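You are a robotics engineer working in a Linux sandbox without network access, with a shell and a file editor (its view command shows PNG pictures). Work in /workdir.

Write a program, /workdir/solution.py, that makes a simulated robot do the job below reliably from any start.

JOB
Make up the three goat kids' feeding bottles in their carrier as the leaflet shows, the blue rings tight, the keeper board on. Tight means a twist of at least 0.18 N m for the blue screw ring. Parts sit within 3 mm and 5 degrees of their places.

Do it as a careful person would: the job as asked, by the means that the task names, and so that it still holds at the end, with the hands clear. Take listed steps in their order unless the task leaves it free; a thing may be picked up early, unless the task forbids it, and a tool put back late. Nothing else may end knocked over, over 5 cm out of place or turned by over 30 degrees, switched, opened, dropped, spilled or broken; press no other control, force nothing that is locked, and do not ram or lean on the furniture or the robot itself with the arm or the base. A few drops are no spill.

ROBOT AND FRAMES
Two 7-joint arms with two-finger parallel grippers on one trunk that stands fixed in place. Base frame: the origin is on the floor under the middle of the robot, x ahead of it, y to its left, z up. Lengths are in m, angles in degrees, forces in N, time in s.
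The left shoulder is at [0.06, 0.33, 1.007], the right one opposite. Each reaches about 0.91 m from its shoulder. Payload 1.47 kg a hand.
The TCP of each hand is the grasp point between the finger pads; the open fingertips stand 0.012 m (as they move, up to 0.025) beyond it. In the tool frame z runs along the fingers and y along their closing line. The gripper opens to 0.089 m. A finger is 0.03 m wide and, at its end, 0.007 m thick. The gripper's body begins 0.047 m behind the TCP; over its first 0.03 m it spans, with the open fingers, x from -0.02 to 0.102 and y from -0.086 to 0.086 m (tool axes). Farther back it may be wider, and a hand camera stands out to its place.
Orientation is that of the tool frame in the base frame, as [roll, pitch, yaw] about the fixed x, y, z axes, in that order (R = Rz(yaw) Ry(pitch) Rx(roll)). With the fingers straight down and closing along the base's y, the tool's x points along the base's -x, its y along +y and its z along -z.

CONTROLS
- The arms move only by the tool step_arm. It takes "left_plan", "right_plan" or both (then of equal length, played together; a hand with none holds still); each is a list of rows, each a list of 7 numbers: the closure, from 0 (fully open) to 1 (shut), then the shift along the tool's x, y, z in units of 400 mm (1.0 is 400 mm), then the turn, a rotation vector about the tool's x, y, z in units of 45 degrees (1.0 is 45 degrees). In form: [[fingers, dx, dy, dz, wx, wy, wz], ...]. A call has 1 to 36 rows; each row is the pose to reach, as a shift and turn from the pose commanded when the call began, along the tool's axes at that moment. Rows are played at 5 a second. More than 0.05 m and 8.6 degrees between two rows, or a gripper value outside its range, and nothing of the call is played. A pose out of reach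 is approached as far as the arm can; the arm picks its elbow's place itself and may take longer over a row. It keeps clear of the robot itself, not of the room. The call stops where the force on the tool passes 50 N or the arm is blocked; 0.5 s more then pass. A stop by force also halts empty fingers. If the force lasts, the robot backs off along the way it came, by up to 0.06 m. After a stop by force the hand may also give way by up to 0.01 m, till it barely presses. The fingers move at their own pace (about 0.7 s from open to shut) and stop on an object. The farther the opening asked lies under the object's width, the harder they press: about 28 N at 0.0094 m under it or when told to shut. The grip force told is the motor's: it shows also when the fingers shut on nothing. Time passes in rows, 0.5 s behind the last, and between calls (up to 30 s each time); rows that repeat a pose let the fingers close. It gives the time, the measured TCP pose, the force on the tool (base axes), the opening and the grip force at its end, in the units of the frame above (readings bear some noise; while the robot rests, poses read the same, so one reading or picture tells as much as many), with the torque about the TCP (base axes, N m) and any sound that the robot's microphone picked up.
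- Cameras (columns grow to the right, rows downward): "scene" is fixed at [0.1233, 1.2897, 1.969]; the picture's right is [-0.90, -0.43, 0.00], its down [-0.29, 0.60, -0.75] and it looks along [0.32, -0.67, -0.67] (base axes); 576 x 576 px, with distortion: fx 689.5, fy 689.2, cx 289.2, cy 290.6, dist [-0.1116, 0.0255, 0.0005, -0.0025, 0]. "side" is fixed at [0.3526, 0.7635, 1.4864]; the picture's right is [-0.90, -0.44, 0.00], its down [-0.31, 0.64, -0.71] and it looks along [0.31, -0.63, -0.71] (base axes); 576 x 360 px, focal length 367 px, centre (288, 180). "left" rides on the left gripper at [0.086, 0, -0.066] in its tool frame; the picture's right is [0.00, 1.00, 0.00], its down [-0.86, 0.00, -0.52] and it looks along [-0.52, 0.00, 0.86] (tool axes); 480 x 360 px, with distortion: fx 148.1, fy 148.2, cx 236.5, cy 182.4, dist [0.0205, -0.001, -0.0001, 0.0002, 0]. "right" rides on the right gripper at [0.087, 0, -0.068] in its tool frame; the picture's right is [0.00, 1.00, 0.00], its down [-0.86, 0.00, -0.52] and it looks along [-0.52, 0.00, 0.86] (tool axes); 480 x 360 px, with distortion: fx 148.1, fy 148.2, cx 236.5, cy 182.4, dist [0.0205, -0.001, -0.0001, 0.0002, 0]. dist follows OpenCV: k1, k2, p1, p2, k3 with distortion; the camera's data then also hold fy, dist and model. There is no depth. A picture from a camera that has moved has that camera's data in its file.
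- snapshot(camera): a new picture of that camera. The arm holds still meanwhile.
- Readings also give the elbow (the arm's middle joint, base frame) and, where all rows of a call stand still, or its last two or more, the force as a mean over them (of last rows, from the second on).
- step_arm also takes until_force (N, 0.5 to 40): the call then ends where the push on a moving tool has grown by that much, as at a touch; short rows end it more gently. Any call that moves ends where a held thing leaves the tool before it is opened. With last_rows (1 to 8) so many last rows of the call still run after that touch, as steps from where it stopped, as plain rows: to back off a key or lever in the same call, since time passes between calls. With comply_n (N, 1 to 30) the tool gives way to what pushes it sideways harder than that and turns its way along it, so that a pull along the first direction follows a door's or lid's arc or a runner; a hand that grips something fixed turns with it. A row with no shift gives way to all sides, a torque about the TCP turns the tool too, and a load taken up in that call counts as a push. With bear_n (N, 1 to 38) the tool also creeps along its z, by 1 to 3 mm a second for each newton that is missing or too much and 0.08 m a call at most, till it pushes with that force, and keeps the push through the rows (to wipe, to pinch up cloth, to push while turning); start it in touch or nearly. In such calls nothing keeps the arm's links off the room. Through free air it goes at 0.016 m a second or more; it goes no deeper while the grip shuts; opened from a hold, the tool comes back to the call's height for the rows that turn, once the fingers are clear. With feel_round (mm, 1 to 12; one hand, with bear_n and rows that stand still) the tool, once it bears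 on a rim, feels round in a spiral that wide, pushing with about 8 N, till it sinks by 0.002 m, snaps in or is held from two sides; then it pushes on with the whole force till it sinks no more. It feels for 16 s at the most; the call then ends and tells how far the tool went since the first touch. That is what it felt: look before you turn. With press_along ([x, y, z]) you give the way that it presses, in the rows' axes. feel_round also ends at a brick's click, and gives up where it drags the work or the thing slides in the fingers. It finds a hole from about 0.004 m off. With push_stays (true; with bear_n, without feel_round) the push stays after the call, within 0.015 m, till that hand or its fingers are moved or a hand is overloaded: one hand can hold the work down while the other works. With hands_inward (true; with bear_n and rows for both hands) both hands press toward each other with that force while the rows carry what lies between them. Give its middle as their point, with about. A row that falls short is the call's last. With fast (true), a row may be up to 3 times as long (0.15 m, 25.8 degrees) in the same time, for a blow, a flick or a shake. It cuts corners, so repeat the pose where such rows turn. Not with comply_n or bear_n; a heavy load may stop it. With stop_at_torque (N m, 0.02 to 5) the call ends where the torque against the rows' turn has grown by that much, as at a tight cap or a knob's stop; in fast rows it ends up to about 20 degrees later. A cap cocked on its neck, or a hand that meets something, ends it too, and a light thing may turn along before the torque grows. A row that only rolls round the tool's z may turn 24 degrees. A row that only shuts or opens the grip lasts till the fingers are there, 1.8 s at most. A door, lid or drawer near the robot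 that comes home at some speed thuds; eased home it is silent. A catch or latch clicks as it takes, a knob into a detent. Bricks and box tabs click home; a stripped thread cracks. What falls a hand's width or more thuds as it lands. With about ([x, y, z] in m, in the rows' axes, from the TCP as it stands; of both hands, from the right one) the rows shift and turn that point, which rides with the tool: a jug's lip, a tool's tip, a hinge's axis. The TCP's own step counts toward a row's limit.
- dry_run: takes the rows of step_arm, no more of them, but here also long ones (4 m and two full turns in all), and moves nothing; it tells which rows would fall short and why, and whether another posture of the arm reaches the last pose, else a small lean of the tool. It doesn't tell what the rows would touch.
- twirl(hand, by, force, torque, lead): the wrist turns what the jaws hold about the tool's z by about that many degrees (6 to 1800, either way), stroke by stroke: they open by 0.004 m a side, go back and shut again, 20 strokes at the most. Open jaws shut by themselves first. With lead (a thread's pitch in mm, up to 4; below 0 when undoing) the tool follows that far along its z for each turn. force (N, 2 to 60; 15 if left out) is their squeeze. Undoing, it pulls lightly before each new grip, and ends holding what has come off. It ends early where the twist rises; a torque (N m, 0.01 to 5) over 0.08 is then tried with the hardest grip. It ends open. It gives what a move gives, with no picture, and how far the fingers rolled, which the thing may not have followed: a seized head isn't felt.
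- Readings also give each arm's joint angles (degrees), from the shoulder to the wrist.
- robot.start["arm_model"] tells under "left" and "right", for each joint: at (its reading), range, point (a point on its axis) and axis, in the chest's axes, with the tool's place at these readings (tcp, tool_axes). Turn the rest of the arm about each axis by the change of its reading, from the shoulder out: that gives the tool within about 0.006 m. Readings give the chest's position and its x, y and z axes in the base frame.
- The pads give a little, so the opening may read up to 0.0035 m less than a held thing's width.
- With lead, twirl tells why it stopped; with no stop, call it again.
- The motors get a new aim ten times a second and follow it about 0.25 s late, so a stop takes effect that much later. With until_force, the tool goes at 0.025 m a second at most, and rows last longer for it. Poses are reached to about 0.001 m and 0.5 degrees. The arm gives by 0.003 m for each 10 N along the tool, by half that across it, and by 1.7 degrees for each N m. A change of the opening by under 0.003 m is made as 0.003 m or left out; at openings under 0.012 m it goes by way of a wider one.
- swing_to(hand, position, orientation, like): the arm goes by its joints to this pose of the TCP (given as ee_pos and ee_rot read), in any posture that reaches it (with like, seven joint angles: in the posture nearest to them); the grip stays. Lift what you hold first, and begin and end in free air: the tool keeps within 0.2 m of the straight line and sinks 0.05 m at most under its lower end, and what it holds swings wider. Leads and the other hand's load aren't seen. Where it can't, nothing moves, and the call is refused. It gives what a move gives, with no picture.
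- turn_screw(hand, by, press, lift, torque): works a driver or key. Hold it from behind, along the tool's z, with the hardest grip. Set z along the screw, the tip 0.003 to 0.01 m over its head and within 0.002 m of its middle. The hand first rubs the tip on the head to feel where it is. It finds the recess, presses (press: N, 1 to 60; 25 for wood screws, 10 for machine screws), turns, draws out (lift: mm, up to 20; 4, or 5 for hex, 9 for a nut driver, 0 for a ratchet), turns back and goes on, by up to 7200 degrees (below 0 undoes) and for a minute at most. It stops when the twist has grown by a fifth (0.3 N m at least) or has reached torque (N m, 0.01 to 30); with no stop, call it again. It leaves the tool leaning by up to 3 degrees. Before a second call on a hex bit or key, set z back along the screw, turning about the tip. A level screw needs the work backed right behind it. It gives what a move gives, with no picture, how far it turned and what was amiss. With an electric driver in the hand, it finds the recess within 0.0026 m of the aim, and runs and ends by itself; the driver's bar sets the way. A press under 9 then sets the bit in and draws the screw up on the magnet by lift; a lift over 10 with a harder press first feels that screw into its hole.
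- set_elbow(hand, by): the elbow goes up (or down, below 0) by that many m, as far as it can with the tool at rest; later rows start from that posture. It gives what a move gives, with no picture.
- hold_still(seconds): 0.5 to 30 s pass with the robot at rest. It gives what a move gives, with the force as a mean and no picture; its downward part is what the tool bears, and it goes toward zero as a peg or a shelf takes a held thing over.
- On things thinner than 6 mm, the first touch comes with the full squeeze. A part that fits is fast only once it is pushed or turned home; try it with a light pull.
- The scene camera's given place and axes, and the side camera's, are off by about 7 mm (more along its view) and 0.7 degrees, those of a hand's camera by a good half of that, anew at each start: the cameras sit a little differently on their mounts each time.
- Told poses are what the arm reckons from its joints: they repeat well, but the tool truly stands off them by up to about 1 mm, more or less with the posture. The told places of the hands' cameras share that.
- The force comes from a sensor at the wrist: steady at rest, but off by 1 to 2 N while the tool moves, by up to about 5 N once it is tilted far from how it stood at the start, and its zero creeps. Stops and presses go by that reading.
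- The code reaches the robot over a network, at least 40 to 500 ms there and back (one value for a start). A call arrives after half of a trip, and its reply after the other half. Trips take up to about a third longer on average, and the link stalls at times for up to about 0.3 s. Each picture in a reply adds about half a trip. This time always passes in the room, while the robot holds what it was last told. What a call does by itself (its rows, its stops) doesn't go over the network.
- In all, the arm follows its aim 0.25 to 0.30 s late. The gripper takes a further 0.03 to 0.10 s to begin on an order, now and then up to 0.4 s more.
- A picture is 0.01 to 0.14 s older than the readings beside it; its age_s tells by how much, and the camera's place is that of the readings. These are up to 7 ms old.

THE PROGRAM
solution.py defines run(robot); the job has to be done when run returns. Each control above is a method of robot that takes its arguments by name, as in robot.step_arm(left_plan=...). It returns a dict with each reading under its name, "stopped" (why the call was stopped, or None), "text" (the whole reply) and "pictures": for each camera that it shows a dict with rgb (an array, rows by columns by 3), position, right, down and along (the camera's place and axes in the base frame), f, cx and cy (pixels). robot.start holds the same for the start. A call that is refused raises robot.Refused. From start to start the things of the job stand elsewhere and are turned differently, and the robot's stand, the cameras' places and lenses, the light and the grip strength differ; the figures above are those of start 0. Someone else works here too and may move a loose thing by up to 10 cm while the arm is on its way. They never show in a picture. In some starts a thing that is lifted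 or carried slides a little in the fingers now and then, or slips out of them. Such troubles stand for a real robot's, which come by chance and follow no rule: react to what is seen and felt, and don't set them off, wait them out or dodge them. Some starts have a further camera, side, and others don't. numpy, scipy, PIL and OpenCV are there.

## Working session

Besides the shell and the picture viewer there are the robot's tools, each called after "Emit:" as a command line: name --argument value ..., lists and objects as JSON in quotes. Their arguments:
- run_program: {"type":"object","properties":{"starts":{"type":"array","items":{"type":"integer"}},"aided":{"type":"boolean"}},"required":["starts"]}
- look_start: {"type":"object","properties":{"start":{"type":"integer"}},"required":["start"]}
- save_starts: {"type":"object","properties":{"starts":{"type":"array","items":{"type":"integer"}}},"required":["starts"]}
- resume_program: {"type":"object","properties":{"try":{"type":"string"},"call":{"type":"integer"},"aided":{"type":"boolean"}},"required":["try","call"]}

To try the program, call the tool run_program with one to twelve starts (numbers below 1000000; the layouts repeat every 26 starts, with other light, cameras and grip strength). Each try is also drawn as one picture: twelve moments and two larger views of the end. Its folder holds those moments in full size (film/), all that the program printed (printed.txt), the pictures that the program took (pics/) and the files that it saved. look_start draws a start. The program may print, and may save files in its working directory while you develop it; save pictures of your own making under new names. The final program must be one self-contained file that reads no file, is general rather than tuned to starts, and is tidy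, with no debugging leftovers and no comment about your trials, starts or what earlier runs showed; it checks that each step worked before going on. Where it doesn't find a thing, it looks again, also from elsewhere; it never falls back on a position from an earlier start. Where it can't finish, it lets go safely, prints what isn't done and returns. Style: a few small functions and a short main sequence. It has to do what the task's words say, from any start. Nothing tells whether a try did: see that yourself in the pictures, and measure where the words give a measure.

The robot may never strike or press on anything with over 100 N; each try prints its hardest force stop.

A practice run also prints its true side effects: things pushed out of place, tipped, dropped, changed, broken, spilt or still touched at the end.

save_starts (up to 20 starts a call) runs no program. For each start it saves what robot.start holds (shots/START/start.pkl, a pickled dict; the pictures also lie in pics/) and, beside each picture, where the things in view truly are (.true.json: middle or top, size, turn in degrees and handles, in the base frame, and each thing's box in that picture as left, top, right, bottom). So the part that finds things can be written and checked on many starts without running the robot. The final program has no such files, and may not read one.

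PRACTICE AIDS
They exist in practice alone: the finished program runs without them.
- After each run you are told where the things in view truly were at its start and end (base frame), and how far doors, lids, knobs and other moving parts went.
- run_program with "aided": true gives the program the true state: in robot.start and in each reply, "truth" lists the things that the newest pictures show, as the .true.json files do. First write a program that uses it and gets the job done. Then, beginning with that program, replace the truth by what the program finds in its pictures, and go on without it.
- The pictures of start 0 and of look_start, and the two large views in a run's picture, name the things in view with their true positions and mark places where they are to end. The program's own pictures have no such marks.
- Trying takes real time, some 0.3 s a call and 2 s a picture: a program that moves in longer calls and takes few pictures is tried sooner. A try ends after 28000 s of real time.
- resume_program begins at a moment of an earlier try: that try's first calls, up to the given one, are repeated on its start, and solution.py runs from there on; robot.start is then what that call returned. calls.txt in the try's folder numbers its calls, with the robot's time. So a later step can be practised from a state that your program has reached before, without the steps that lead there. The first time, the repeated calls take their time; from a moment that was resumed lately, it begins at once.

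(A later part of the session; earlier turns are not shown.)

```bash
cd /workdir && wc -l src/*.py dev/* && cat src/a_head.py src/b_shapes.py src/c_view.py
```

```text
   14 src/a_head.py
   70 src/b_shapes.py
  151 src/c_view.py
   64 src/d_find.py
   96 src/e_arm.py
   61 src/f_plan.py
  383 src/g_job.py
   32 dev/acc.py
   64 dev/base.py
   19 dev/e1.py
   30 dev/e2.py
   74 dev/e3.py
   51 dev/e3lib.py
   22 dev/e4.py
   10 dev/e4lib.py
   18 dev/e5.py
   54 dev/e6.py
   71 dev/harness.py
    2 dev/lg
    3 dev/mk
   15 dev/mont.py
   17 dev/prof.py
   56 dev/shape.py
   28 dev/vlib.py
 1405 total
"""Make up three feeding bottles in their carrier: bottles, valves, teats, rings, keeper board.

Things are found by colour in the hand cameras and measured by fitting their outlines to edges.
The left arm assembles; the right arm passes it whatever it cannot take itself.
"""
import copy

import cv2
import numpy as np
from scipy.spatial import cKDTree
from scipy.spatial.transform import Rotation

UP = np.array([0.0, 0.0, 1.0])
TABLE = 0.74


# ---------------------------------------------------------------- shapes

def disc(radius, z, x=0.0):
    a = np.linspace(0, 2 * np.pi, 32, endpoint=False)
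    return np.column_stack([x + radius * np.cos(a), radius * np.sin(a), np.full(32, z)])


def slab(half_x, half_y, z, x=0.0, corner=0.0002):
    """A rectangle with rounded corners."""
    a = np.radians([q + d for q in (0, 90, 180, 270) for d in (0.01, 30, 60, 89.99)])
    xs = np.sign(np.cos(a)) * (half_x - corner) + corner * np.cos(a)
    ys = np.sign(np.sin(a)) * (half_y - corner) + corner * np.sin(a)
    return np.column_stack([x + xs, ys, np.full(16, z)])


POCKETS, POSTS = (-0.084, 0.0, 0.084), (-0.128, 0.128)
# Convex pieces of each kind, as stacks of outlines over the middle of its foot.
SOLIDS = {
    'bottle': [[slab(.026, .026, .004, corner=.0083), slab(.026, .026, .0874, corner=.0083), disc(.0217, .097)],
               [disc(.0177, .097), disc(.0177, .118)]],
    'valve': [[disc(.0175, .0083), disc(.0175, .0102)], [disc(.008, .0102), disc(.007, .0225)]],
    'teat': [[disc(.017, 0), disc(.017, .004)], [disc(.011, .004), disc(.011, .018), disc(.0068, .0296)],
             [disc(.0062, .0296), disc(.0062, .043), disc(.003, .0477)]],
    'ring': [[disc(.0214, 0), disc(.0214, .022)]],
    'board': [[slab(.1423, .0296, .011)]],
    'carrier': [[slab(.1418, .0389, .003), slab(.1418, .0389, .0522)]]
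    + [[disc(.0096, .0522, x), disc(.0096, .1164, x)] for x in POSTS],
    'leaflet': [[slab(.21, .008, 0) - (0, .0885, 0)], [slab(.21, .0965, 0), slab(.21, .002, .265) + (0, .028, 0)]]}
# Rims of the openings in their tops.
OPENINGS = {'bottle': [disc(.0147, .118)], 'ring': [disc(.0112, .022)],
            'board': [disc(.024, .011, x) for x in POCKETS],
            'carrier': [slab(.0266, .0268, .0495, x) for x in POCKETS]}
# Colours are taken relative to the table's. CHANNEL is the mix of red, green and blue in which a kind
# stands out; HUE is its log(red / green) and log(blue / green), and how far a pixel may be off them.
CHANNEL = {'bottle': (0, 0, 1), 'valve': (.5, .5, -1), 'teat': (1, -1, 0), 'ring': (-.5, -.5, 1),
           'board': (1, -1, 0), 'carrier': (1, 0, -1), 'leaflet': (2, -2, 0)}
HUE = {'bottle': (.17, .13, .08), 'valve': (.32, -.6, .28), 'teat': (.95, .02, .28), 'ring': (-.18, .54, .28),
       'board': (.51, .05, .14), 'carrier': (.4, -.18, .14), 'leaflet': (.24, .07, .13)}
TABLE_TO_GRIPPER = np.float32([0.494, 0.58, 0.496])
YAWS = {'bottle': range(-125, -45, 15), 'board': range(-180, 0, 4), 'carrier': range(-180, 0, 4),
        'leaflet': range(-130, -49, 4)}


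class Thing:
    """A part, with the middle of its foot and its axes in the base frame."""

    def __init__(self, kind, p, yaw=0.0):
        self.kind, self.p, self.R = kind, np.array(p, float), turn_about(UP, yaw)

    @property
    def yaw(self):
        return heading_of(self.R)

    def at(self, points):
        return self.p + np.asarray(points) @ self.R.T


def turn_about(axis, degrees):
    return Rotation.from_rotvec(axis * degrees, degrees=True).as_matrix()


def heading_of(R):
    return np.degrees(np.arctan2(R[1, 0], R[0, 0]))


def fingertip(opening):
    """How far the fingertips stand beyond the TCP."""
    return 0.055 * np.sqrt(1 - (0.64 - (0.089 - opening) / 0.11) ** 2) - 0.0302


# ---------------------------------------------------------------- pictures

class View:
    """A picture of a hand camera. mount is the camera's shift and turn on its bracket."""

    def __init__(self, picture, mount, p, R, opening):
        self.picture, self.mount, self.p, self.R, self.opening = picture, mount, p, R, opening
        rgb = cv2.GaussianBlur(picture['rgb'].astype(np.float32), (0, 0), 0.7)
        self.rgb = rgb / (rgb[325:355, 200:280].mean((0, 1)) * TABLE_TO_GRIPPER)
        self.told_axes = np.array([picture['right'], picture['down'], picture['along']])

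    def coloured_like(self, kind):
        red, green, blue = np.log(self.rgb + 0.03).transpose(2, 0, 1)
        u, v, tolerance = HUE[kind]
        bright = green > (-0.3 if kind == 'bottle' else -3)
        return np.float32(bright & (np.hypot(red - green - u, blue - green - v) < tolerance))

    @property
    def eye(self):
        return self.picture['position'] + self.mount[:3] @ self.told_axes

    def project(self, points):
        pic = self.picture
        d = (points - self.eye) @ (self.told_axes.T @ Rotation.from_rotvec(self.mount[3:]).as_matrix())
        x, y = (np.clip(d[..., k] / np.maximum(d[..., 2], 1e-3), -2.5, 2.5) for k in (0, 1))
        k1, k2, p1, p2, k3 = pic['dist']
        r = x * x + y * y
        grow = 1 + r * (k1 + r * (k2 + r * k3))
        return np.stack([pic['cx'] + pic['f'] * (x * grow + 2 * p1 * x * y + p2 * (r + 2 * x * x)),
                         pic['cy'] + pic['fy'] * (y * grow + 2 * p2 * x * y + p1 * (r + 2 * y * y))], -1)

    def hull(self, points):
        """The points that make up the outline of a convex piece, and their pixels."""
        pixels = self.project(points).astype(np.float32)
        order = cv2.convexHull(pixels, returnPoints=False)[:, 0]
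        return points[order], pixels[order]

    def paint(self, image, points, value):
        cv2.fillConvexPoly(image, np.int32(self.hull(points)[1] * 16), value, shift=4)

    def cover(self, things):
        """For each pixel, the height of the tallest known thing in it; the gripper counts as infinite."""
        image = np.zeros(self.rgb.shape[:2], np.float32)
        pieces = [t.at(np.vstack(s)) for t in things for s in SOLIDS[t.kind]]
        for points in sorted(pieces, key=lambda s: s[:, 2].max()):
            self.paint(image, points, float(points[:, 2].max()))
        inner, tip = self.opening / 2, fingertip(self.opening)
        for side in (-1, 1):
            pad = [(x, side * (inner + y), tip + z) for x in (-.015, .015)
                   for y, z in ((0, 0), (.007, 0), (.0085, -.008), (0, -.045), (.0085, -.045))]
            link = [(x, side * y, z) for x in (-.016, .016) for y, z in (
                (inner + .004, tip - .036), (inner + .017, tip - .036), (.02, -.06), (.3 * inner + .055, -.06))]
            for piece in (pad, link):
                self.paint(image, self.p + np.array(piece) @ self.R.T, 9.0)
        image[288:] = 9.0
        return cv2.dilate(image, np.ones((3, 3)))


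def sample(image, pixels, outside=0.0):
    shape = pixels.shape[:-1] + image.shape[2:]
    if not pixels.size:
        return np.zeros(shape)
    grid = np.float32(pixels).reshape(len(pixels), -1, 2)
    return cv2.remap(image, grid, None, cv2.INTER_LINEAR, borderValue=(outside,) * 3).reshape(shape)


def trace(view, points):
    """Places about 2 pixels apart on a convex piece's outline, with their outward normals."""
    corners, pixels = view.hull(points)
    steps = np.roll(pixels, -1, 0) - pixels
    lengths = np.hypot(*steps.T) + 1e-6
    run = np.concatenate([[0], np.cumsum(lengths)])
    along = np.arange(0, run[-1], max(2.0, run[-1] / 300))
    k = np.searchsorted(run, along, 'right') - 1
    share = ((along - run[k]) / lengths[k])[:, None]
    places = corners[k] + share * (np.roll(corners, -1, 0) - corners)[k]
    return places, np.column_stack([steps[k, 1], -steps[k, 0]]) / lengths[k, None]


def outlines(view, thing, cover):
    """Places on the thing's visible edges, and the normals that point off it."""
    solids = [thing.at(np.vstack(s)) for s in SOLIDS[thing.kind]]
    body = np.zeros_like(cover)
    for points in solids:
        view.paint(body, points, 1.0)
    places, normals = map(np.vstack, zip(*(trace(view, points) for points in solids)))
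    outer = sample(body, view.project(places) + 2 * normals) < 0.5
    places, normals = places[outer], normals[outer]
    for rim in OPENINGS.get(thing.kind, []):
        more, outward = trace(view, thing.at(rim))
        places, normals = np.vstack([places, more]), np.vstack([normals, -outward])
    visible = sample(cover, view.project(places), 9.0) < places[:, 2] + 0.002
    return places[visible], normals[visible]


def edge_offsets(view, places, normals, kind, reach):
    """How far along each normal the picture's nearest strong edge lies (NaN for none)."""
    steps = np.arange(-reach - 1, reach + 1.1, 0.5)
    pixels = view.project(places)[:, None] + normals[:, None] * steps[:, None]
    profile = sample(view.rgb, pixels, np.nan) @ CHANNEL[kind]
    drop = np.nan_to_num(profile[:, :-2] - profile[:, 2:])
    before, here, after = drop[:, :-2], drop[:, 1:-1], drop[:, 2:]
    steps = steps[2:-2]
    peaks = np.where((here >= before) & (here > after) & (here > 0.035), here, 0)
    best = np.arange(len(places)), np.argmax(peaks / (1 + (steps / reach) ** 2), 1)
    shift = 0.25 * (after - before)[best] / np.maximum((2 * here - before - after)[best], 1e-6)
    return np.where(peaks[best] > 0, steps[best[1]] + shift, np.nan)


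def edge_equations(view, thing, cover, reach):
    """Edge offsets (in pixels or mm, whichever is coarser), and their slopes by pose and mount."""
    places, normals = outlines(view, thing, cover)
    if not len(places):
        return np.zeros((0, 13))
    slopes = view.project(places + 1e-4 * np.eye(3)[:, None]) - view.project(places)
    g = (slopes * normals).sum(-1).T / 1e-4
    rows = np.column_stack([edge_offsets(view, places, normals, thing.kind, reach), g, np.cross(places - thing.p, g),
                            -g @ view.told_axes.T, -np.cross(places - view.eye, g) @ view.told_axes.T])
    return rows / np.maximum(1, np.linalg.norm(g, axis=1) / 1000)[:, None]


STANDING = (.05, .05, 1e-5, 1e-5, 1e-5, .5)


def fit(things, views, others=(), freedom=STANDING, mount=False, reaches=(6, 4, 3, 2, 2, 2)):
    """Move the things (and the camera's mount) until their outlines lie on edges.

    Sets each thing's support: the share of its visible outline that met an edge."""
    size = 6 * len(things) + 6
    spread = np.concatenate([np.tile(freedom, len(things)), np.repeat([.004, .007] if mount else [1e-6] * 2, 3)])
    moved = np.zeros(size)
    for reach in reaches:
        normal, right = np.diag(spread ** -2.0), -moved / spread ** 2
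        for k, thing in enumerate(things):
            rest = [t for t in (*things, *others) if t is not thing]
            rows = np.vstack([edge_equations(v, thing, v.cover(rest), reach) for v in views])
            thing.seen = len(rows)
            rows = rows[np.isfinite(rows[:, 0])]
            thing.support = (abs(rows[:, 0]) < 1).sum() / max(thing.seen, 20)
            weighted = rows[:, 1:].T / (1 + (3 * rows[:, 0] / reach) ** 2)
            index = np.r_[6 * k:6 * k + 6, size - 6:size]
            normal[np.ix_(index, index)] += weighted @ rows[:, 1:]
            right[index] += weighted @ rows[:, 0]
        step = np.linalg.solve(normal, right)
        moved += step
        for thing, change in zip(things, step.reshape(-1, 6)):
            thing.p, thing.R = thing.p + change[:3], Rotation.from_rotvec(change[3:]).as_matrix() @ thing.R
        if mount:
            views[0].mount += step[-6:]
```

```bash
cd /workdir && cat src/d_find.py src/e_arm.py src/f_plan.py
```

```text
CELL = 0.004
GRID = np.stack(np.meshgrid(np.arange(0.42, 1.25, CELL), np.arange(-0.55, 0.8, CELL), indexing='ij'), -1)


def colour_map(kind, views, known, z):
    """For each grid cell at this height, the share of the views in which it has the kind's colour."""
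    places = np.dstack([GRID, np.full(GRID.shape[:2], z)])
    votes, seen = 0.03, 0.1
    for view in views:
        pixels = view.project(places)
        free = sample(view.cover(known), pixels, 9.0) < z
        votes, seen = votes + free * sample(view.coloured_like(kind), pixels), seen + free
    return np.float32(votes / seen)


def stencil(outline, yaw, openings=()):
    half = int(np.hypot(*outline[:, :2].T).max() / CELL) + 5
    image = np.zeros((2 * half + 1,) * 2, np.float32)
    for value, rim in [(1.0, outline)] + [(0.0, rim) for rim in openings]:
        cells = (rim @ turn_about(UP, yaw).T)[:, 1::-1] / CELL + half
        cv2.fillConvexPoly(image, np.int32(cells * 16), value, shift=4)
    return image


def candidates(kind, views, known, count):
    """The places on the table where the kind's colour best fills its shape, and no more than that."""
    layers = SOLIDS[kind][0]
    maps = [colour_map(kind, views, known, TABLE + o[0, 2]) for o in layers]
    yaws, scores = YAWS.get(kind, [0]), []
    for yaw in yaws:
        score = 0
        for outline, image in zip(layers, maps):
            inside = stencil(outline, yaw, OPENINGS[kind] if kind == 'board' else ())
            around = cv2.dilate(inside, np.ones((7, 7))) - cv2.dilate(inside, np.ones((3, 3)))
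            score = score + cv2.filter2D(image, -1, inside / inside.sum() - 0.6 * around / around.sum())
        scores.append(score / len(layers))
    best, found = np.max(scores, 0) * (GRID[..., 0] > (0.75 if kind == 'leaflet' else 0.5)), []
    while len(found) < count and best.max() > 0.2:
        cell = np.unravel_index(best.argmax(), best.shape)
        found.append(Thing(kind, [*GRID[cell], TABLE], yaws[np.argmax([s[cell] for s in scores])]))
        best[np.linalg.norm(GRID - GRID[cell], axis=2) < 0.035] = 0
    return found


def measure(thing, views, others, **options):
    """Refine the thing's pose. Returns False, and leaves the pose, if the pictures do not show it there."""
    trial = copy.copy(thing)
    fit([trial], views, [t for t in others if t is not thing], **options)
    thing.seen, thing.support = trial.seen, trial.support
    if trial.support > 0.55:
        thing.p, thing.R = trial.p, trial.R
    return trial.support > 0.55


def find(kind, views, known, count=1):
    """Things of this kind that stand on the table and are not among the known ones."""
    found = []
    for thing in candidates(kind, views, known, count + 3):
        if len(found) < count and measure(thing, views, known + found, reaches=(10, 6, 4, 3, 2, 2)):
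            if all(np.linalg.norm(thing.p - t.p) > 0.03 for t in known + found):
                found.append(thing)
    return found


# ---------------------------------------------------------------- arms

class Trouble(Exception):
    """A step did not work."""


def pose(heading, lean):
    """Tool axes: the fingers lean from straight down toward the heading, the camera on the far side."""
    return turn_about(UP, heading) @ turn_about(np.array([0, 1, 0]), -lean) @ np.diag([1.0, -1.0, -1.0])


def ahead(heading):
    return turn_about(UP, heading)[:, 0]


class Arm:
    def __init__(self, robot, side):
        self.robot, self.side, self.sign = robot, side, 1 if side == 'left' else -1
        self.shoulder = np.array([0.06, 0.33 * self.sign, 1.007])
        self.mount, self.closure, self.held = np.zeros(6), 0.0, None
        self.read(robot.start)

    def read(self, reply):
        self.p, self.force, self.moment = (np.array(reply[f'{self.side}_{name}'])
                                           for name in ('ee_pos', 'wrist_force', 'moment'))
        self.R = Rotation.from_euler('xyz', reply[f'{self.side}_ee_rot'], degrees=True).as_matrix()
        self.opening, self.stopped = reply[f'{self.side}_opening'], reply.get('stopped')
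        if self.held:
            self.held.p, self.held.R = self.p + self.R @ self.held_p, self.R @ self.held_R

    def hold(self, thing):
        self.held, self.held_p, self.held_R = thing, self.R.T @ (thing.p - self.p), self.R.T @ thing.R

    def bearing(self, p):
        return np.degrees(np.arctan2(*(p - self.shoulder)[1::-1]))

    def spare_reach(self, p, R):
        wrist = p - 0.247 * R[:, 2] - self.shoulder
        along = wrist @ R[:, 2]
        return 0.649 - np.hypot(along, np.linalg.norm(wrist - along * R[:, 2]) - 0.076)

    def within_reach(self, p, R):
        while self.spare_reach(p, R) < 0.003:
            p = p - 0.001 * ahead(self.bearing(p))
        return p

    def play(self, way, step=0.04, turn=8.0, **options):
        """Go through the poses in turn. Returns why the arm stopped early, if it did."""
        poses, p0, R0 = [], self.p, self.R
        for p, R in way:
            spin = Rotation.from_matrix(R @ R0.T).as_rotvec(degrees=True)
            count = int(max(np.linalg.norm(p - p0) / step, np.linalg.norm(spin) / turn) + 0.999) or 1
            poses += [(p0 + (p - p0) * s, turn_about(spin, s) @ R0) for s in np.arange(1, count + 1) / count]
            p0, R0 = p, R
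        for first in range(0, len(poses), 36):
            rows = [[self.closure, *self.R.T @ (self.within_reach(p, R) - self.p) / 0.4,
                     *Rotation.from_matrix(self.R.T @ R).as_rotvec(degrees=True) / 45]
                    for p, R in poses[first:first + 36]]
            self.read(self.robot.step_arm(**{f'{self.side}_plan': np.array(rows).tolist()}, **options))
            if self.stopped:
                break
        return self.stopped

    def move(self, *way, **options):
        """Move through free air."""
        if self.play([*way, way[-1]], **options):
            raise Trouble(f'the {self.side} arm stopped: {self.stopped}')
        if np.linalg.norm(self.within_reach(*way[-1]) - self.p) > 0.008:
            raise Trouble(f'the {self.side} arm fell short')

    def settle(self, p, R):
        for _ in range(3):
            if np.linalg.norm(self.within_reach(p, R) - self.p) > 0.0005:
                self.move((p, R), step=0.02)

    def rise(self, by):
        self.move((self.p + UP * by, self.R))

    def jaws(self, width):
        self.closure = float(np.clip(1 - width / 0.089, 0, 1))
        self.read(self.robot.step_arm(**{f'{self.side}_plan': [[self.closure, 0, 0, 0, 0, 0, 0]]}))

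    def rest(self):
        self.read(self.robot.hold_still(seconds=0.5))

    def swing(self, p, R):
        """Go to a pose with the elbow up and the wrist untwisted."""
        angles = Rotation.from_matrix(R).as_euler('xyz', degrees=True)
        self.read(self.robot.swing_to(hand=self.side, position=p.tolist(), orientation=angles.tolist(),
                                      like=[0, 10, 0, 90, 0, 60, 0]))

    def look(self):
        picture = self.robot.snapshot(camera=self.side)['pictures'][self.side]
        return View(picture, self.mount, self.p, self.R, self.opening)


# ---------------------------------------------------------------- grasps

# Per kind: height of the lowest fingertip corner over the foot, width there, opening that holds it.
GRIPS = {'bottle': (.102, .0352, 0), 'valve': (.0115, .014, 0), 'teat': (.006, .021, .019),
         'ring': (.009, .0435, 0), 'board': (.0015, .059, 0)}
JAW_GAP, HOVER = 0.014, 0.045


def surface(stack):
    """Points about 7 mm apart on the sides of a piece."""
    runs = [np.concatenate([[0], np.cumsum(np.linalg.norm(np.roll(o, -1, 0) - o, axis=1))]) for o in stack]
    shares = np.linspace(0, 1, int(runs[0][-1] / 0.007) + 2)
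    rims = [np.column_stack([np.interp(shares * run[-1], run, np.append(c, c[0])) for c in outline.T])
            for run, outline in zip(runs, stack)]
    walls = [np.linspace(a, b, int((b[0, 2] - a[0, 2]) / 0.007) + 2).reshape(-1, 3) for a, b in zip(rims, rims[1:])]
    return np.vstack(rims + walls)


PINS = [[disc(.0045, .1164, x), disc(.0045, .135, x)] for x in POSTS]
SURFACES = {kind: np.vstack([surface(s) for s in stacks + PINS * (kind == 'carrier')])
            for kind, stacks in SOLIDS.items()}


def obstacles(things, near):
    points = np.vstack([t.at(SURFACES[t.kind]) for t in things])
    return points[np.linalg.norm((points - near)[:, :2], axis=1) < 0.28]


def clearance(points, p, R, opening):
    """The least distance from the points to the hand, which is taken as a few boxes."""
    inner, tip = opening / 2, fingertip(opening)
    boxes = np.array([(-.015, inner, tip - .007, .015, inner + .007, tip),
                      (-.015, inner, tip - .04, .015, inner + .013, tip - .007),
                      (-.018, inner, -.047, .018, inner + .025, tip - .036),
                      (-.027, 0, -.09, .027, .045 + .42 * opening, -.047),
                      (.03, 0, -.11, .104, .018, -.052),
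                      (-.06, 0, -.3, .05, .05, -.075)])
    local = (points - p) @ R
    local[:, 1] = abs(local[:, 1])
    gaps = np.maximum(np.maximum(boxes[:, None, :3] - local, local - boxes[:, None, 3:]), 0)
    return np.sqrt((gaps ** 2).sum(-1).min(initial=1))


def grip_point(kind, foot, R):
    """Where the TCP has to be to grip a thing that stands at foot."""
    height, width, _ = GRIPS[kind]
    return foot + UP * (height + 0.015 * R[2, 0]) - R[:, 2] * fingertip(width) + 0.005 * ahead(heading_of(R))


def awkwardness(arm, kind, foot, heading, lean, points, gap=JAW_GAP):
    """A cost for gripping a thing at foot in this way: infinite out of reach, over 100 for a collision."""
    R = pose(heading, lean)
    p = grip_point(kind, foot, R)
    twist, spare = abs(heading - arm.bearing(foot)), arm.spare_reach(p + UP * HOVER, R)
    if twist > 100 or spare < 0.004:
        return np.inf
    room = clearance(points, p, R, GRIPS[kind][1] + gap)
    return (100 * (room < 0.002) + 20 * max(0, 1 - room / 0.012) ** 2 + 10 * max(0, 1 - spare / 0.03) ** 2
            + (twist / 40) ** 2 + (lean - 20) / 5)
```

```bash
cd /workdir && cat src/g_job.py; cat dev/harness.py; cat dev/mk
```

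```text
# ---------------------------------------------------------------- the job

COUNTS = {'carrier': 1, 'board': 1, 'ring': 3, 'valve': 3, 'teat': 3, 'leaflet': 1, 'bottle': 3}
# Per kind: height of its foot over the carrier's when seated, and how far above that it first may touch.
SEATS = {'bottle': (.015, .040), 'valve': (.125, .011), 'teat': (.135, .016), 'ring': (.125, .018),
         'board': (.116, .028)}
# Poses for looking over the table: x, y, z, heading, lean.
LOOKOUTS = {'left': [(.66, .17, .95, -15, 5), (.62, .20, .95, -75, 25), (.62, .16, .95, 0, 40),
                     (.62, .22, .95, 55, 20), (.62, .42, .98, 0, 30)],
            'right': [(.64, -.20, .92, 20, 45), (.64, -.12, .92, 70, 15), (.62, -.16, .92, -30, 25),
                      (.55, -.30, .98, 10, 30)]}
IN_HAND = (.001, .001, .006, .03, .03, .03)
TIGHT = 0.26


class Job:
    def __init__(self, robot):
        self.left, self.right = Arm(robot, 'left'), Arm(robot, 'right')
        self.loose, self.stacks = [], {x: [] for x in POCKETS}

    @property
    def things(self):
        return self.loose + [t for stack in self.stacks.values() for t in stack]

    def others(self, thing):
        return [t for t in self.things if t is not thing]

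    def of_kind(self, kind):
        return [t for t in self.loose if t.kind == kind]

    @property
    def carrier(self):
        return self.of_kind('carrier')[0]

    def to_come(self):
        """The bottles with their teats as they will stand in the carrier."""
        return [Thing(kind, self.carrier.at((x, 0, SEATS[kind][0])), self.carrier.yaw)
                for x in POCKETS for kind in ('bottle', 'teat')]

    # ------------------------------------------------------------ looking

    def tour(self, arm, shift=0.0):
        self.give_way(arm)
        views = []
        for x, y, z, heading, lean in LOOKOUTS[arm.side]:
            self.travel(arm, np.array([x + shift, y, max(z, self.headroom(arm) - 0.01)]), pose(heading, lean))
            views.append(arm.look())
        return views

    def survey(self):
        """Find everything, and find how each hand camera sits on its bracket."""
        for arm in (self.left, self.right):
            arm.swing(*self.home(arm))
        tours = [self.tour(arm) for arm in (self.right, self.left)]
        views = tours[0] + tours[1]
        marks = [t for kind in ('carrier', 'board', 'ring', 'valve', 'teat')
                 for t in candidates(kind, views, [], COUNTS[kind])]
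        for tour in tours:
            fit(marks, tour, mount=True, reaches=(10, 8, 6, 4, 3, 2, 2, 2))
        for shift in (0.04, -0.05, None):
            for kind, count in COUNTS.items():
                self.loose += find(kind, views, self.loose, count - len(self.of_kind(kind)))
            missing = [k for k, count in COUNTS.items() if k != 'leaflet' and len(self.of_kind(k)) < count]
            if not missing:
                return
            if shift:
                views = self.tour(self.right, shift) + self.tour(self.left, shift)
        raise Trouble('not found: ' + ', '.join(missing))

    def refresh(self, views):
        """Measure the things on the table anew and follow any that were moved. Returns those seen."""
        held = (self.left.held, self.right.held)
        standing = [t for t in self.loose if t not in held and t.kind != 'leaflet']
        was = copy.copy(self.carrier)
        seen = [t for t in standing if measure(t, views, self.things)]
        for thing in standing:
            if thing not in seen and thing.seen > 30:
                for found in find(thing.kind, views, self.others(thing)):
                    thing.p, thing.R = found.p, found.R
                    seen.append(thing)
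        if np.linalg.norm(self.carrier.p - was.p) > 0.004:
            for thing in self.things[len(self.loose):]:
                thing.p, thing.R = self.carrier.at((thing.p - was.p) @ was.R), self.carrier.R @ was.R.T @ thing.R
        return seen

    def search(self, thing):
        """Look all over the table for a thing that is not where it was."""
        for arm in (self.left, self.right):
            for found in find(thing.kind, self.tour(arm), self.others(thing)):
                thing.p, thing.R = found.p, found.R
                return
        raise Trouble(f'a {thing.kind} is lost or has fallen over')

    # ------------------------------------------------------------ moving about

    def home(self, arm):
        return np.array([0.5, 0.42 * arm.sign, 1.0]), pose(0, 25)

    def give_way(self, arm):
        """Take the other arm out of this one's way."""
        other = self.right if arm is self.left else self.left
        if np.linalg.norm(other.p - self.home(other)[0]) > 0.03:
            self.travel(other, *self.home(other))

    def headroom(self, arm):
        """The height of the TCP at which the hand and its load pass over everything."""
        top = max([TABLE + 0.135] + [t.at(SURFACES[t.kind])[:, 2].max() for t in self.others(arm.held)
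                                     if t.kind != 'leaflet'])
        return top + 0.02 + max(0.03, arm.p[2] - arm.held.p[2] if arm.held else 0)

    def travel(self, arm, p, R):
        if np.linalg.norm((p - arm.p)[:2]) < 0.015 and abs(heading_of(R @ arm.R.T)) < 8:
            return arm.move((p, R))
        z = self.headroom(arm)
        start, end = (q + UP * max(0, z - q[2]) for q in (arm.p, p))
        arm.move((start, arm.R), (end, R), *[(end, R)] * int(p[2] < z - 0.02), (p, R))

    # ------------------------------------------------------------ taking and putting

    def best_grip(self, arm, thing, more=()):
        """The easiest heading and lean to take a thing with, and its cost."""
        points = obstacles(self.others(thing) + list(more), thing.p)
        if thing.kind == 'board':
            ways = [((thing.yaw + 180) % 180 - 180, lean) for lean in (10, 15)]
        else:
            ways = [(arm.bearing(thing.p) + twist, lean) for twist in range(-70, 71, 10)
                    for lean in range(15, 31 if arm is self.left else 46, 5)]
        costs = [awkwardness(arm, thing.kind, thing.p, *way, points) + self.seating_cost(thing, *way) for way in ways]
        return min(zip(costs, ways))

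    def seating_cost(self, thing, heading, lean):
        """Square things keep their yaw in the hand, so their grip has to suit the carrier as well."""
        if thing.kind not in ('bottle', 'board'):
            return 0
        x = 0 if thing.kind == 'board' else next(x for x in POCKETS[::-1] if not self.stacks[x])
        foot = self.carrier.at((x, 0, SEATS[thing.kind][0]))
        return min(50, awkwardness(self.left, thing.kind, foot, heading + self.carrier.yaw - thing.yaw, lean,
                                   obstacles(self.others(thing), foot), 0.006))

    def choose_arm(self, thing):
        cost = self.best_grip(self.left, thing)[0]
        if thing.kind in ('bottle', 'board') or cost < 12 or cost <= self.best_grip(self.right, thing)[0]:
            return self.left
        return self.right

    def try_to_take(self, arm, thing):
        """One go at gripping a thing. Returns False if it was not where it was expected."""
        cost, way = self.best_grip(arm, thing)
        if cost > 100:
            raise Trouble(f'there is no room to grip a {thing.kind}')
        R, (_, width, squeeze) = pose(*way), GRIPS[thing.kind]
        self.give_way(arm)
        arm.closure = 1 - (width + JAW_GAP) / 0.089
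        self.travel(arm, grip_point(thing.kind, thing.p, R) + UP * HOVER, R)
        for allowed in (0.01, 0.003):
            expected = thing.p
            if thing not in self.refresh([arm.look()]):
                arm.rise(HOVER)
                if thing not in self.refresh([arm.look()]):
                    self.search(thing)
                return False
            p = grip_point(thing.kind, thing.p, R)
            if np.linalg.norm(thing.p - expected) > allowed or clearance(
                    obstacles(self.others(thing), p), p, R, arm.opening) < 0.001:
                return False
            if arm.p[2] > p[2] + 0.01:
                arm.move((p + UP * 0.025, R))
                if arm.play([(p, R)], until_force=6):
                    arm.rise(HOVER)
                    return False
        arm.settle(p, R)
        arm.jaws(squeeze)
        if abs(arm.opening - width) > 0.003:
            arm.jaws(width + JAW_GAP)
            arm.rise(HOVER)
            return False
        arm.hold(thing)
        arm.held_p[1] = 0
        if thing.kind == 'board':
            arm.held_R = arm.R.T @ turn_about(UP, heading_of(arm.R))
        arm.rise(0.02)
        return True

    def take(self, thing):
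        """Pick a thing up with the arm that suits it, and return that arm."""
        for _ in range(8):
            arm = self.choose_arm(thing)
            if self.try_to_take(arm, thing):
                return arm
        raise Trouble(f'could not grip a {thing.kind}')

    def check_grip(self, arm, view):
        """See how the held thing sits in the fingers now."""
        thing = arm.held
        if arm.opening < GRIPS[thing.kind][1] - 0.004:
            raise Trouble(f'a {thing.kind} slipped out of the fingers')
        trial = copy.copy(thing)
        if measure(trial, [view], [], freedom=IN_HAND, reaches=(8, 6, 4, 3, 2, 2)):
            if np.linalg.norm(trial.p - thing.p) > 0.002:
                thing.p, thing.R = trial.p, trial.R
                arm.hold(thing)

    def lower(self, arm, foot, R, gap):
        """Lower the held thing onto its place. Returns how far short of it the thing came to rest."""
        p = foot - R @ arm.held_p
        if not arm.play([(p + UP * gap, R)], until_force=6):
            arm.settle(p + UP * gap, R)
            arm.play([(p - UP * 0.006, R)], until_force=7 if arm.held.kind in ('bottle', 'board') else 4)
        return arm.held.p[2] - foot[2]

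    def let_go(self, arm):
        width = GRIPS[arm.held.kind][1]
        arm.held = None
        arm.jaws(width + 0.007)
        arm.rise(HOVER)

    def free_spot(self, arm, lean):
        """A clear place on the table for the held thing, from which the left arm can take it."""
        thing, spots = arm.held, []
        points = np.vstack([t.at(SURFACES[t.kind]) for t in self.others(thing) + self.to_come()])
        tree, rim = cKDTree(points[:, :2]), (SOLIDS[thing.kind][0][0] @ thing.R.T)[:, :2]
        for x in np.arange(0.56, 0.8, 0.02):
            for y in np.arange(-0.2, 0.6, 0.02):
                foot, room = np.array([x, y, TABLE]), tree.query(np.vstack([rim, rim / 2]) + (x, y))[0].min()
                if room > 0.015:
                    near = points[np.linalg.norm(points - foot, axis=1) < 0.28]
                    cost = sum(awkwardness(a, thing.kind, foot, a.bearing(foot), t, near)
                               for a, t in ((arm, lean), (self.left, 20)))
                    spots.append((cost + 0.1 / min(room, 0.06) + np.linalg.norm(foot - thing.p), x, y))
        if not spots or min(spots)[0] > 100:
            raise Trouble(f'there is no free place for a {thing.kind}')
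        return np.array([*min(spots)[1:], TABLE])

    def set_down(self, arm):
        """Stand the held thing on a free place on the table."""
        thing, lean = arm.held, np.degrees(np.arcsin(arm.R[2, 0]))
        foot = self.free_spot(arm, lean)
        R = pose(heading_of(arm.R) if thing.kind == 'board' else arm.bearing(foot), lean)
        self.travel(arm, foot - R @ arm.held_p + UP * 0.03, R)
        self.check_grip(arm, arm.look())
        self.lower(arm, foot, R, 0.008)
        thing.p, thing.R = np.array([*thing.p[:2], TABLE]), turn_about(UP, thing.yaw)
        self.let_go(arm)

    def clear_carrier(self):
        """Move away the small parts that could not be reached once the bottles stand in the carrier."""
        for thing in [t for t in self.loose if t.kind in ('valve', 'teat', 'ring')]:
            if min(self.best_grip(arm, thing, self.to_come())[0] for arm in (self.left, self.right)) > 25:
                self.set_down(self.take(thing))

    def fetch(self, kind):
        """Get a thing of this kind into the left hand."""
        thing = min(self.of_kind(kind), key=lambda t: (self.best_grip(self.left, t)[0], t.p[0]))
        for _ in range(3):
            if self.take(thing) is self.left:
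                return thing
            self.set_down(self.right)
        raise Trouble(f'could not pass a {kind} to the left hand')

    def seat_pose(self, thing, foot):
        """The tool's axes for seating the held thing upright."""
        arm = self.left
        upright = turn_about(UP, self.carrier.yaw) @ arm.held_R.T
        if thing.kind in ('bottle', 'board'):
            return upright
        lean, points = np.degrees(np.arcsin(upright[2, 0])), obstacles(self.others(thing), foot)
        heading = min(arm.bearing(foot) + np.arange(-40, 41, 10),
                      key=lambda h: awkwardness(arm, thing.kind, foot, h, lean, points[
                          np.linalg.norm((points - foot)[:, :2], axis=1) > 0.033], 0.007))
        return turn_about(UP, heading - heading_of(upright)) @ upright

    def seat_of(self, kind, x):
        foot = self.carrier.at((x, 0, SEATS[kind][0]))
        if kind in ('valve', 'teat', 'ring'):
            foot[:2] = self.stacks[x][1 if kind == 'teat' else 0].p[:2]
        return foot

    def aim(self, thing, x):
        """Look at the seat from just in front of it, with the held thing in the same picture."""
        arm = self.left
        for _ in range(4):
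            foot = self.seat_of(thing.kind, x)
            R = self.seat_pose(thing, foot)
            p = foot - R @ arm.held_p
            back = 0.1 * ahead(heading_of(R) + 90) if thing.kind == 'board' else 0.045 * ahead(heading_of(R))
            self.travel(arm, np.array([*p[:2], self.headroom(arm)]) - back, R)
            view = arm.look()
            self.check_grip(arm, view)
            seen = self.carrier in self.refresh([view])
            if thing.kind not in ('bottle', 'board'):
                seen = [measure(t, [view], self.things) for t in self.stacks[x][:2]][-1 if thing.kind == 'teat' else 0]
            if seen and np.linalg.norm(self.seat_of(thing.kind, x) - foot) < 0.01:
                return self.seat_of(thing.kind, x)
        raise Trouble(f'could not see the place for a {thing.kind}')

    def put_on(self, thing, x):
        """Seat the held thing in the carrier. It is still held afterwards."""
        arm = self.left
        for _ in range(3):
            foot = self.aim(thing, x)
            R = self.seat_pose(thing, foot)
            p = foot - R @ arm.held_p
            arm.move((np.array([*p[:2], arm.p[2]]), R))
            if abs(self.lower(arm, foot, R, SEATS[thing.kind][1])) < 0.003:
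                thing.p[2] = foot[2]
                return
        raise Trouble(f'a {thing.kind} does not go home')

    # ------------------------------------------------------------ screwing

    def turn_ring(self, foot, heading, lean, sink=0.0, step=8.0, **options):
        """Turn the hand about the ring's axis."""
        arm, start = self.left, heading_of(self.left.R)
        offset, shares = arm.R.T @ (foot - arm.p), np.linspace(0, 1, int(abs(heading - start) / step) + 2)[1:]
        way = [pose(start + (heading - start) * s, lean) for s in shares]
        return arm.play([(foot - UP * sink * s - R @ offset, R) for s, R in zip(shares, way)], turn=step + 0.5, **options)

    def twist(self, foot):
        arm = self.left
        arm.rest()
        return (arm.moment + np.cross(arm.p - foot, arm.force))[2]

    def regrip_ring(self, foot, heading, lean):
        arm = self.left
        arm.jaws(0.051)
        self.turn_ring(foot, heading, lean, step=20, fast=True)
        R = pose(heading, lean)
        arm.settle(grip_point('ring', foot + UP * max(0, TABLE + 0.121 - foot[2]), R), R)

    def screw(self, ring):
        """Screw the ring down stroke by stroke, and prove it tight by the twist that it holds at rest."""
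        arm, foot, lean, turned = self.left, ring.p.copy(), 20, 0.0
        arm.held = None
        headings = [h for h in arm.bearing(foot) + np.arange(-60, 71, 5)
                    if arm.spare_reach(grip_point('ring', foot, pose(h, lean)), pose(h, lean)) > 0.012]
        self.turn_ring(foot, heading_of(arm.R) - 30, np.degrees(np.arcsin(arm.R[2, 0])), 0.001)
        while turned < 1500:
            self.regrip_ring(foot, headings[-1], lean)
            slack = self.twist(foot)
            arm.jaws(0)
            if abs(arm.opening - GRIPS['ring'][1]) > 0.003:
                raise Trouble('a ring is not on its bottle')
            if self.turn_ring(foot, headings[0], lean, 0.0015, stop_at_torque=0.17):
                for _ in range(6):
                    if self.twist(foot) - slack > TIGHT:
                        ring.p = np.array([*foot[:2], TABLE + 0.119])
                        arm.held = ring
                        return turned + headings[-1] - heading_of(arm.R)
                    self.turn_ring(foot, heading_of(arm.R) - 2, lean)
            turned += headings[-1] - heading_of(arm.R)
            foot[2] = max(TABLE + 0.119, ring.p[2] - 0.003 * turned / 360)
        raise Trouble('a ring does not come tight')

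    # ------------------------------------------------------------ steps

    def fit_part(self, kind, x):
        thing = self.fetch(kind)
        self.put_on(thing, x)
        if kind == 'ring':
            self.screw(thing)
        foot = thing.p.copy()
        self.let_go(self.left)
        thing.p, thing.R = foot, turn_about(UP, thing.yaw)
        if not measure(thing, [self.left.look()], self.things) or np.linalg.norm(thing.p - foot) > 0.004:
            raise Trouble(f'a {kind} did not stay in its place')
        self.loose.remove(thing)
        self.stacks[x].append(thing)


def run(robot):
    job = Job(robot)
    try:
        job.survey()
        job.clear_carrier()
        for kind in ('bottle', 'valve', 'teat', 'ring'):
            for x in POCKETS[::-1]:
                job.fit_part(kind, x)
        job.fit_part('board', 0.0)
        job.give_way(job.right)
    except Trouble as trouble:
        print('Not done:', trouble)


# ======== dev harness (aided) ========
import pickle, builtins, time, traceback
LOG = open('log.txt', 'w'); SH = open('shots.pkl', 'wb')
def log(*a): builtins.print('%6.1f' % G['clock'], *a, file=LOG, flush=True)
G = dict(clock=0., truth=[], job=None, n=0, stack=[], calls=0)
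KIND = {'carrier': 'carrier', 'feeding': 'bottle', 'valve': 'valve', 'teat': 'teat', 'ring': 'ring', 'keeper': 'board', 'leaflet': 'leaflet'}
HALF = {'carrier': .0675, 'bottle': .059, 'valve': .0114, 'teat': .024, 'ring': .011, 'board': .006, 'leaflet': .133}
def mm(v): return '[' + ' '.join('%.1f' % (1000 * x) for x in v) + ']'
def true_of(t):
    c = t.at((0, 0, HALF[t.kind])); ts = [u for u in G['truth'] if any(k in u['name'] and v == t.kind for k, v in KIND.items())]
    if not ts: return None, None
    u = min(ts, key=lambda u: np.linalg.norm(u['centre'] - c)); return u, c - u['centre']
def err(t):
    u, e = true_of(t)
    if u is None: return t.kind + ' no-truth'
    return '%s e%s tilt%d%s s%.2f/%d' % (t.kind, mm(e), u['tilt'], ' y%.1f' % ((t.yaw - u['yaw'] + 45) % 90 - 45) if t.kind in YAWS else '', getattr(t, 'support', -1), getattr(t, 'seen', -1))
class Spy:
    def __init__(s, r): s.r = r; s.start = r.start; s.Refused = r.Refused
    def __getattr__(s, n):
        def f(**kw):
            r = getattr(s.r, n)(**kw); G['calls'] += 1
            G['clock'] = r.get('clock', G['clock'])
            if 'truth' in r and n == 'snapshot': G['truth'] = r['truth']
            if n != 'snapshot':
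                G['last'] = r
                for l in r['text'].split('\n'):
                    if l and not l.startswith(('left', 'right', 'chest', 'clock', 'stops so far')) and 'changed by as much' not in l and 'torque grew' not in l: log('   TEXT', G['calls'], l[:160])
            return r
        return f
_look = Arm.look
def look(s):
    v = _look(s); j = G['job']; G['n'] += 1
    pic = dict(v.picture); pic['rgb'] = cv2.imencode('.png', pic['rgb'])[1]
    pickle.dump(dict(n=G['n'], tag='/'.join(G['stack']), cam=s.side, pic=pic, p=s.p, R=s.R, opening=s.opening, truth=G['truth'], mount=s.mount.copy(), clock=G['clock'],
                     things=[(t.kind, t.p.copy(), t.R.copy(), t is s.held) for t in j.things]), SH); SH.flush()
    if s.held:
        u, e = true_of(s.held)
        if u is None or np.linalg.norm(e) > .0025 or u['tilt'] > 2: log('   SLIP? #%d' % G['n'], err(s.held), 'open', s.opening)
    return v
Arm.look = look
def wrap(name, after=None):
    f = getattr(Job, name)
    def g(s, *a, **k):
        G['job'] = s; G['stack'].append(name)
        try: r = f(s, *a, **k)
        except Trouble as t: log('TROUBLE in', name, t); raise
        finally: G['stack'].pop()
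        if after: after(s, r, *a)
        return r
    setattr(Job, name, g)
def q(arm): return 'q' + str([round(x) for x in G['last'][arm.side + '_joint angles']]).replace(' ', '')
wrap('survey', lambda s, r: log('survey', [t.kind[0] + '%.2f' % t.support for t in s.things], 'mounts', [(mm(a.mount[:3]), np.degrees(a.mount[3:]).round(2).tolist()) for a in (s.left, s.right)]))
wrap('try_to_take', lambda s, r, arm, t: log('take #%d' % G['n'], arm.side, r, t.kind, t.p.round(3), 'h%.0f l%.0f' % (heading_of(arm.R), np.degrees(np.arcsin(arm.R[2, 0]))), 'open', arm.opening, q(arm), 's%.2f/%d' % (t.support, t.seen)))
def after_aim(s, r, t, x):
    tg = s.carrier if t.kind in ('bottle', 'board') else s.stacks[x][1 if t.kind == 'teat' else 0]; a, b = true_of(t)[1], true_of(tg)[1]
    log(' aim #%d' % G['n'], 'held', err(t), '| target', err(tg), '| MISS', mm((b - a)[:2]) if a is not None and b is not None else None)
wrap('aim', after_aim)
wrap('lower', lambda s, r, arm, foot, *a: log('  lower short %.1f' % (r * 1000), 'lat', mm((arm.held.p - foot)[:2]), 'f', arm.force, 'stop', bool(arm.stopped), q(arm), 'call', G['calls']))
wrap('set_down', lambda s, r, arm: log('set_down', arm.side, arm.p.round(3)))
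wrap('twist', lambda s, r, foot: log('    twist %.3f h%.0f' % (r, heading_of(s.left.R)), 'f', s.left.force, 'z %.4f' % s.left.p[2], 'open', s.left.opening))
wrap('screw', lambda s, r, ring: log('  screwed', r))
wrap('fit_part', lambda s, r, kind, x: log('DONE #%d' % G['n'], err(s.stacks[x][-1]), true_of(s.stacks[x][-1])[0] and true_of(s.stacks[x][-1])[0]['centre'], 'call', G['calls']))
for n in ('search', 'tour', 'put_on', 'fetch', 'clear_carrier'): wrap(n)
_run = run
def run(robot):
    t0 = time.process_time()
    try: _run(Spy(robot))
    except Exception: log(traceback.format_exc()); builtins.print('CRASH')
    log('END cpu %.0f' % (time.process_time() - t0))
#!/bin/bash
# dev/mk [h] : build solution.py (h = with the dev harness)
cd /workdir; cat src/*.py > solution.py; [ "$1" = h ] && cat dev/harness.py >> solution.py; python3 -m py_compile solution.py; wc -l solution.py
```

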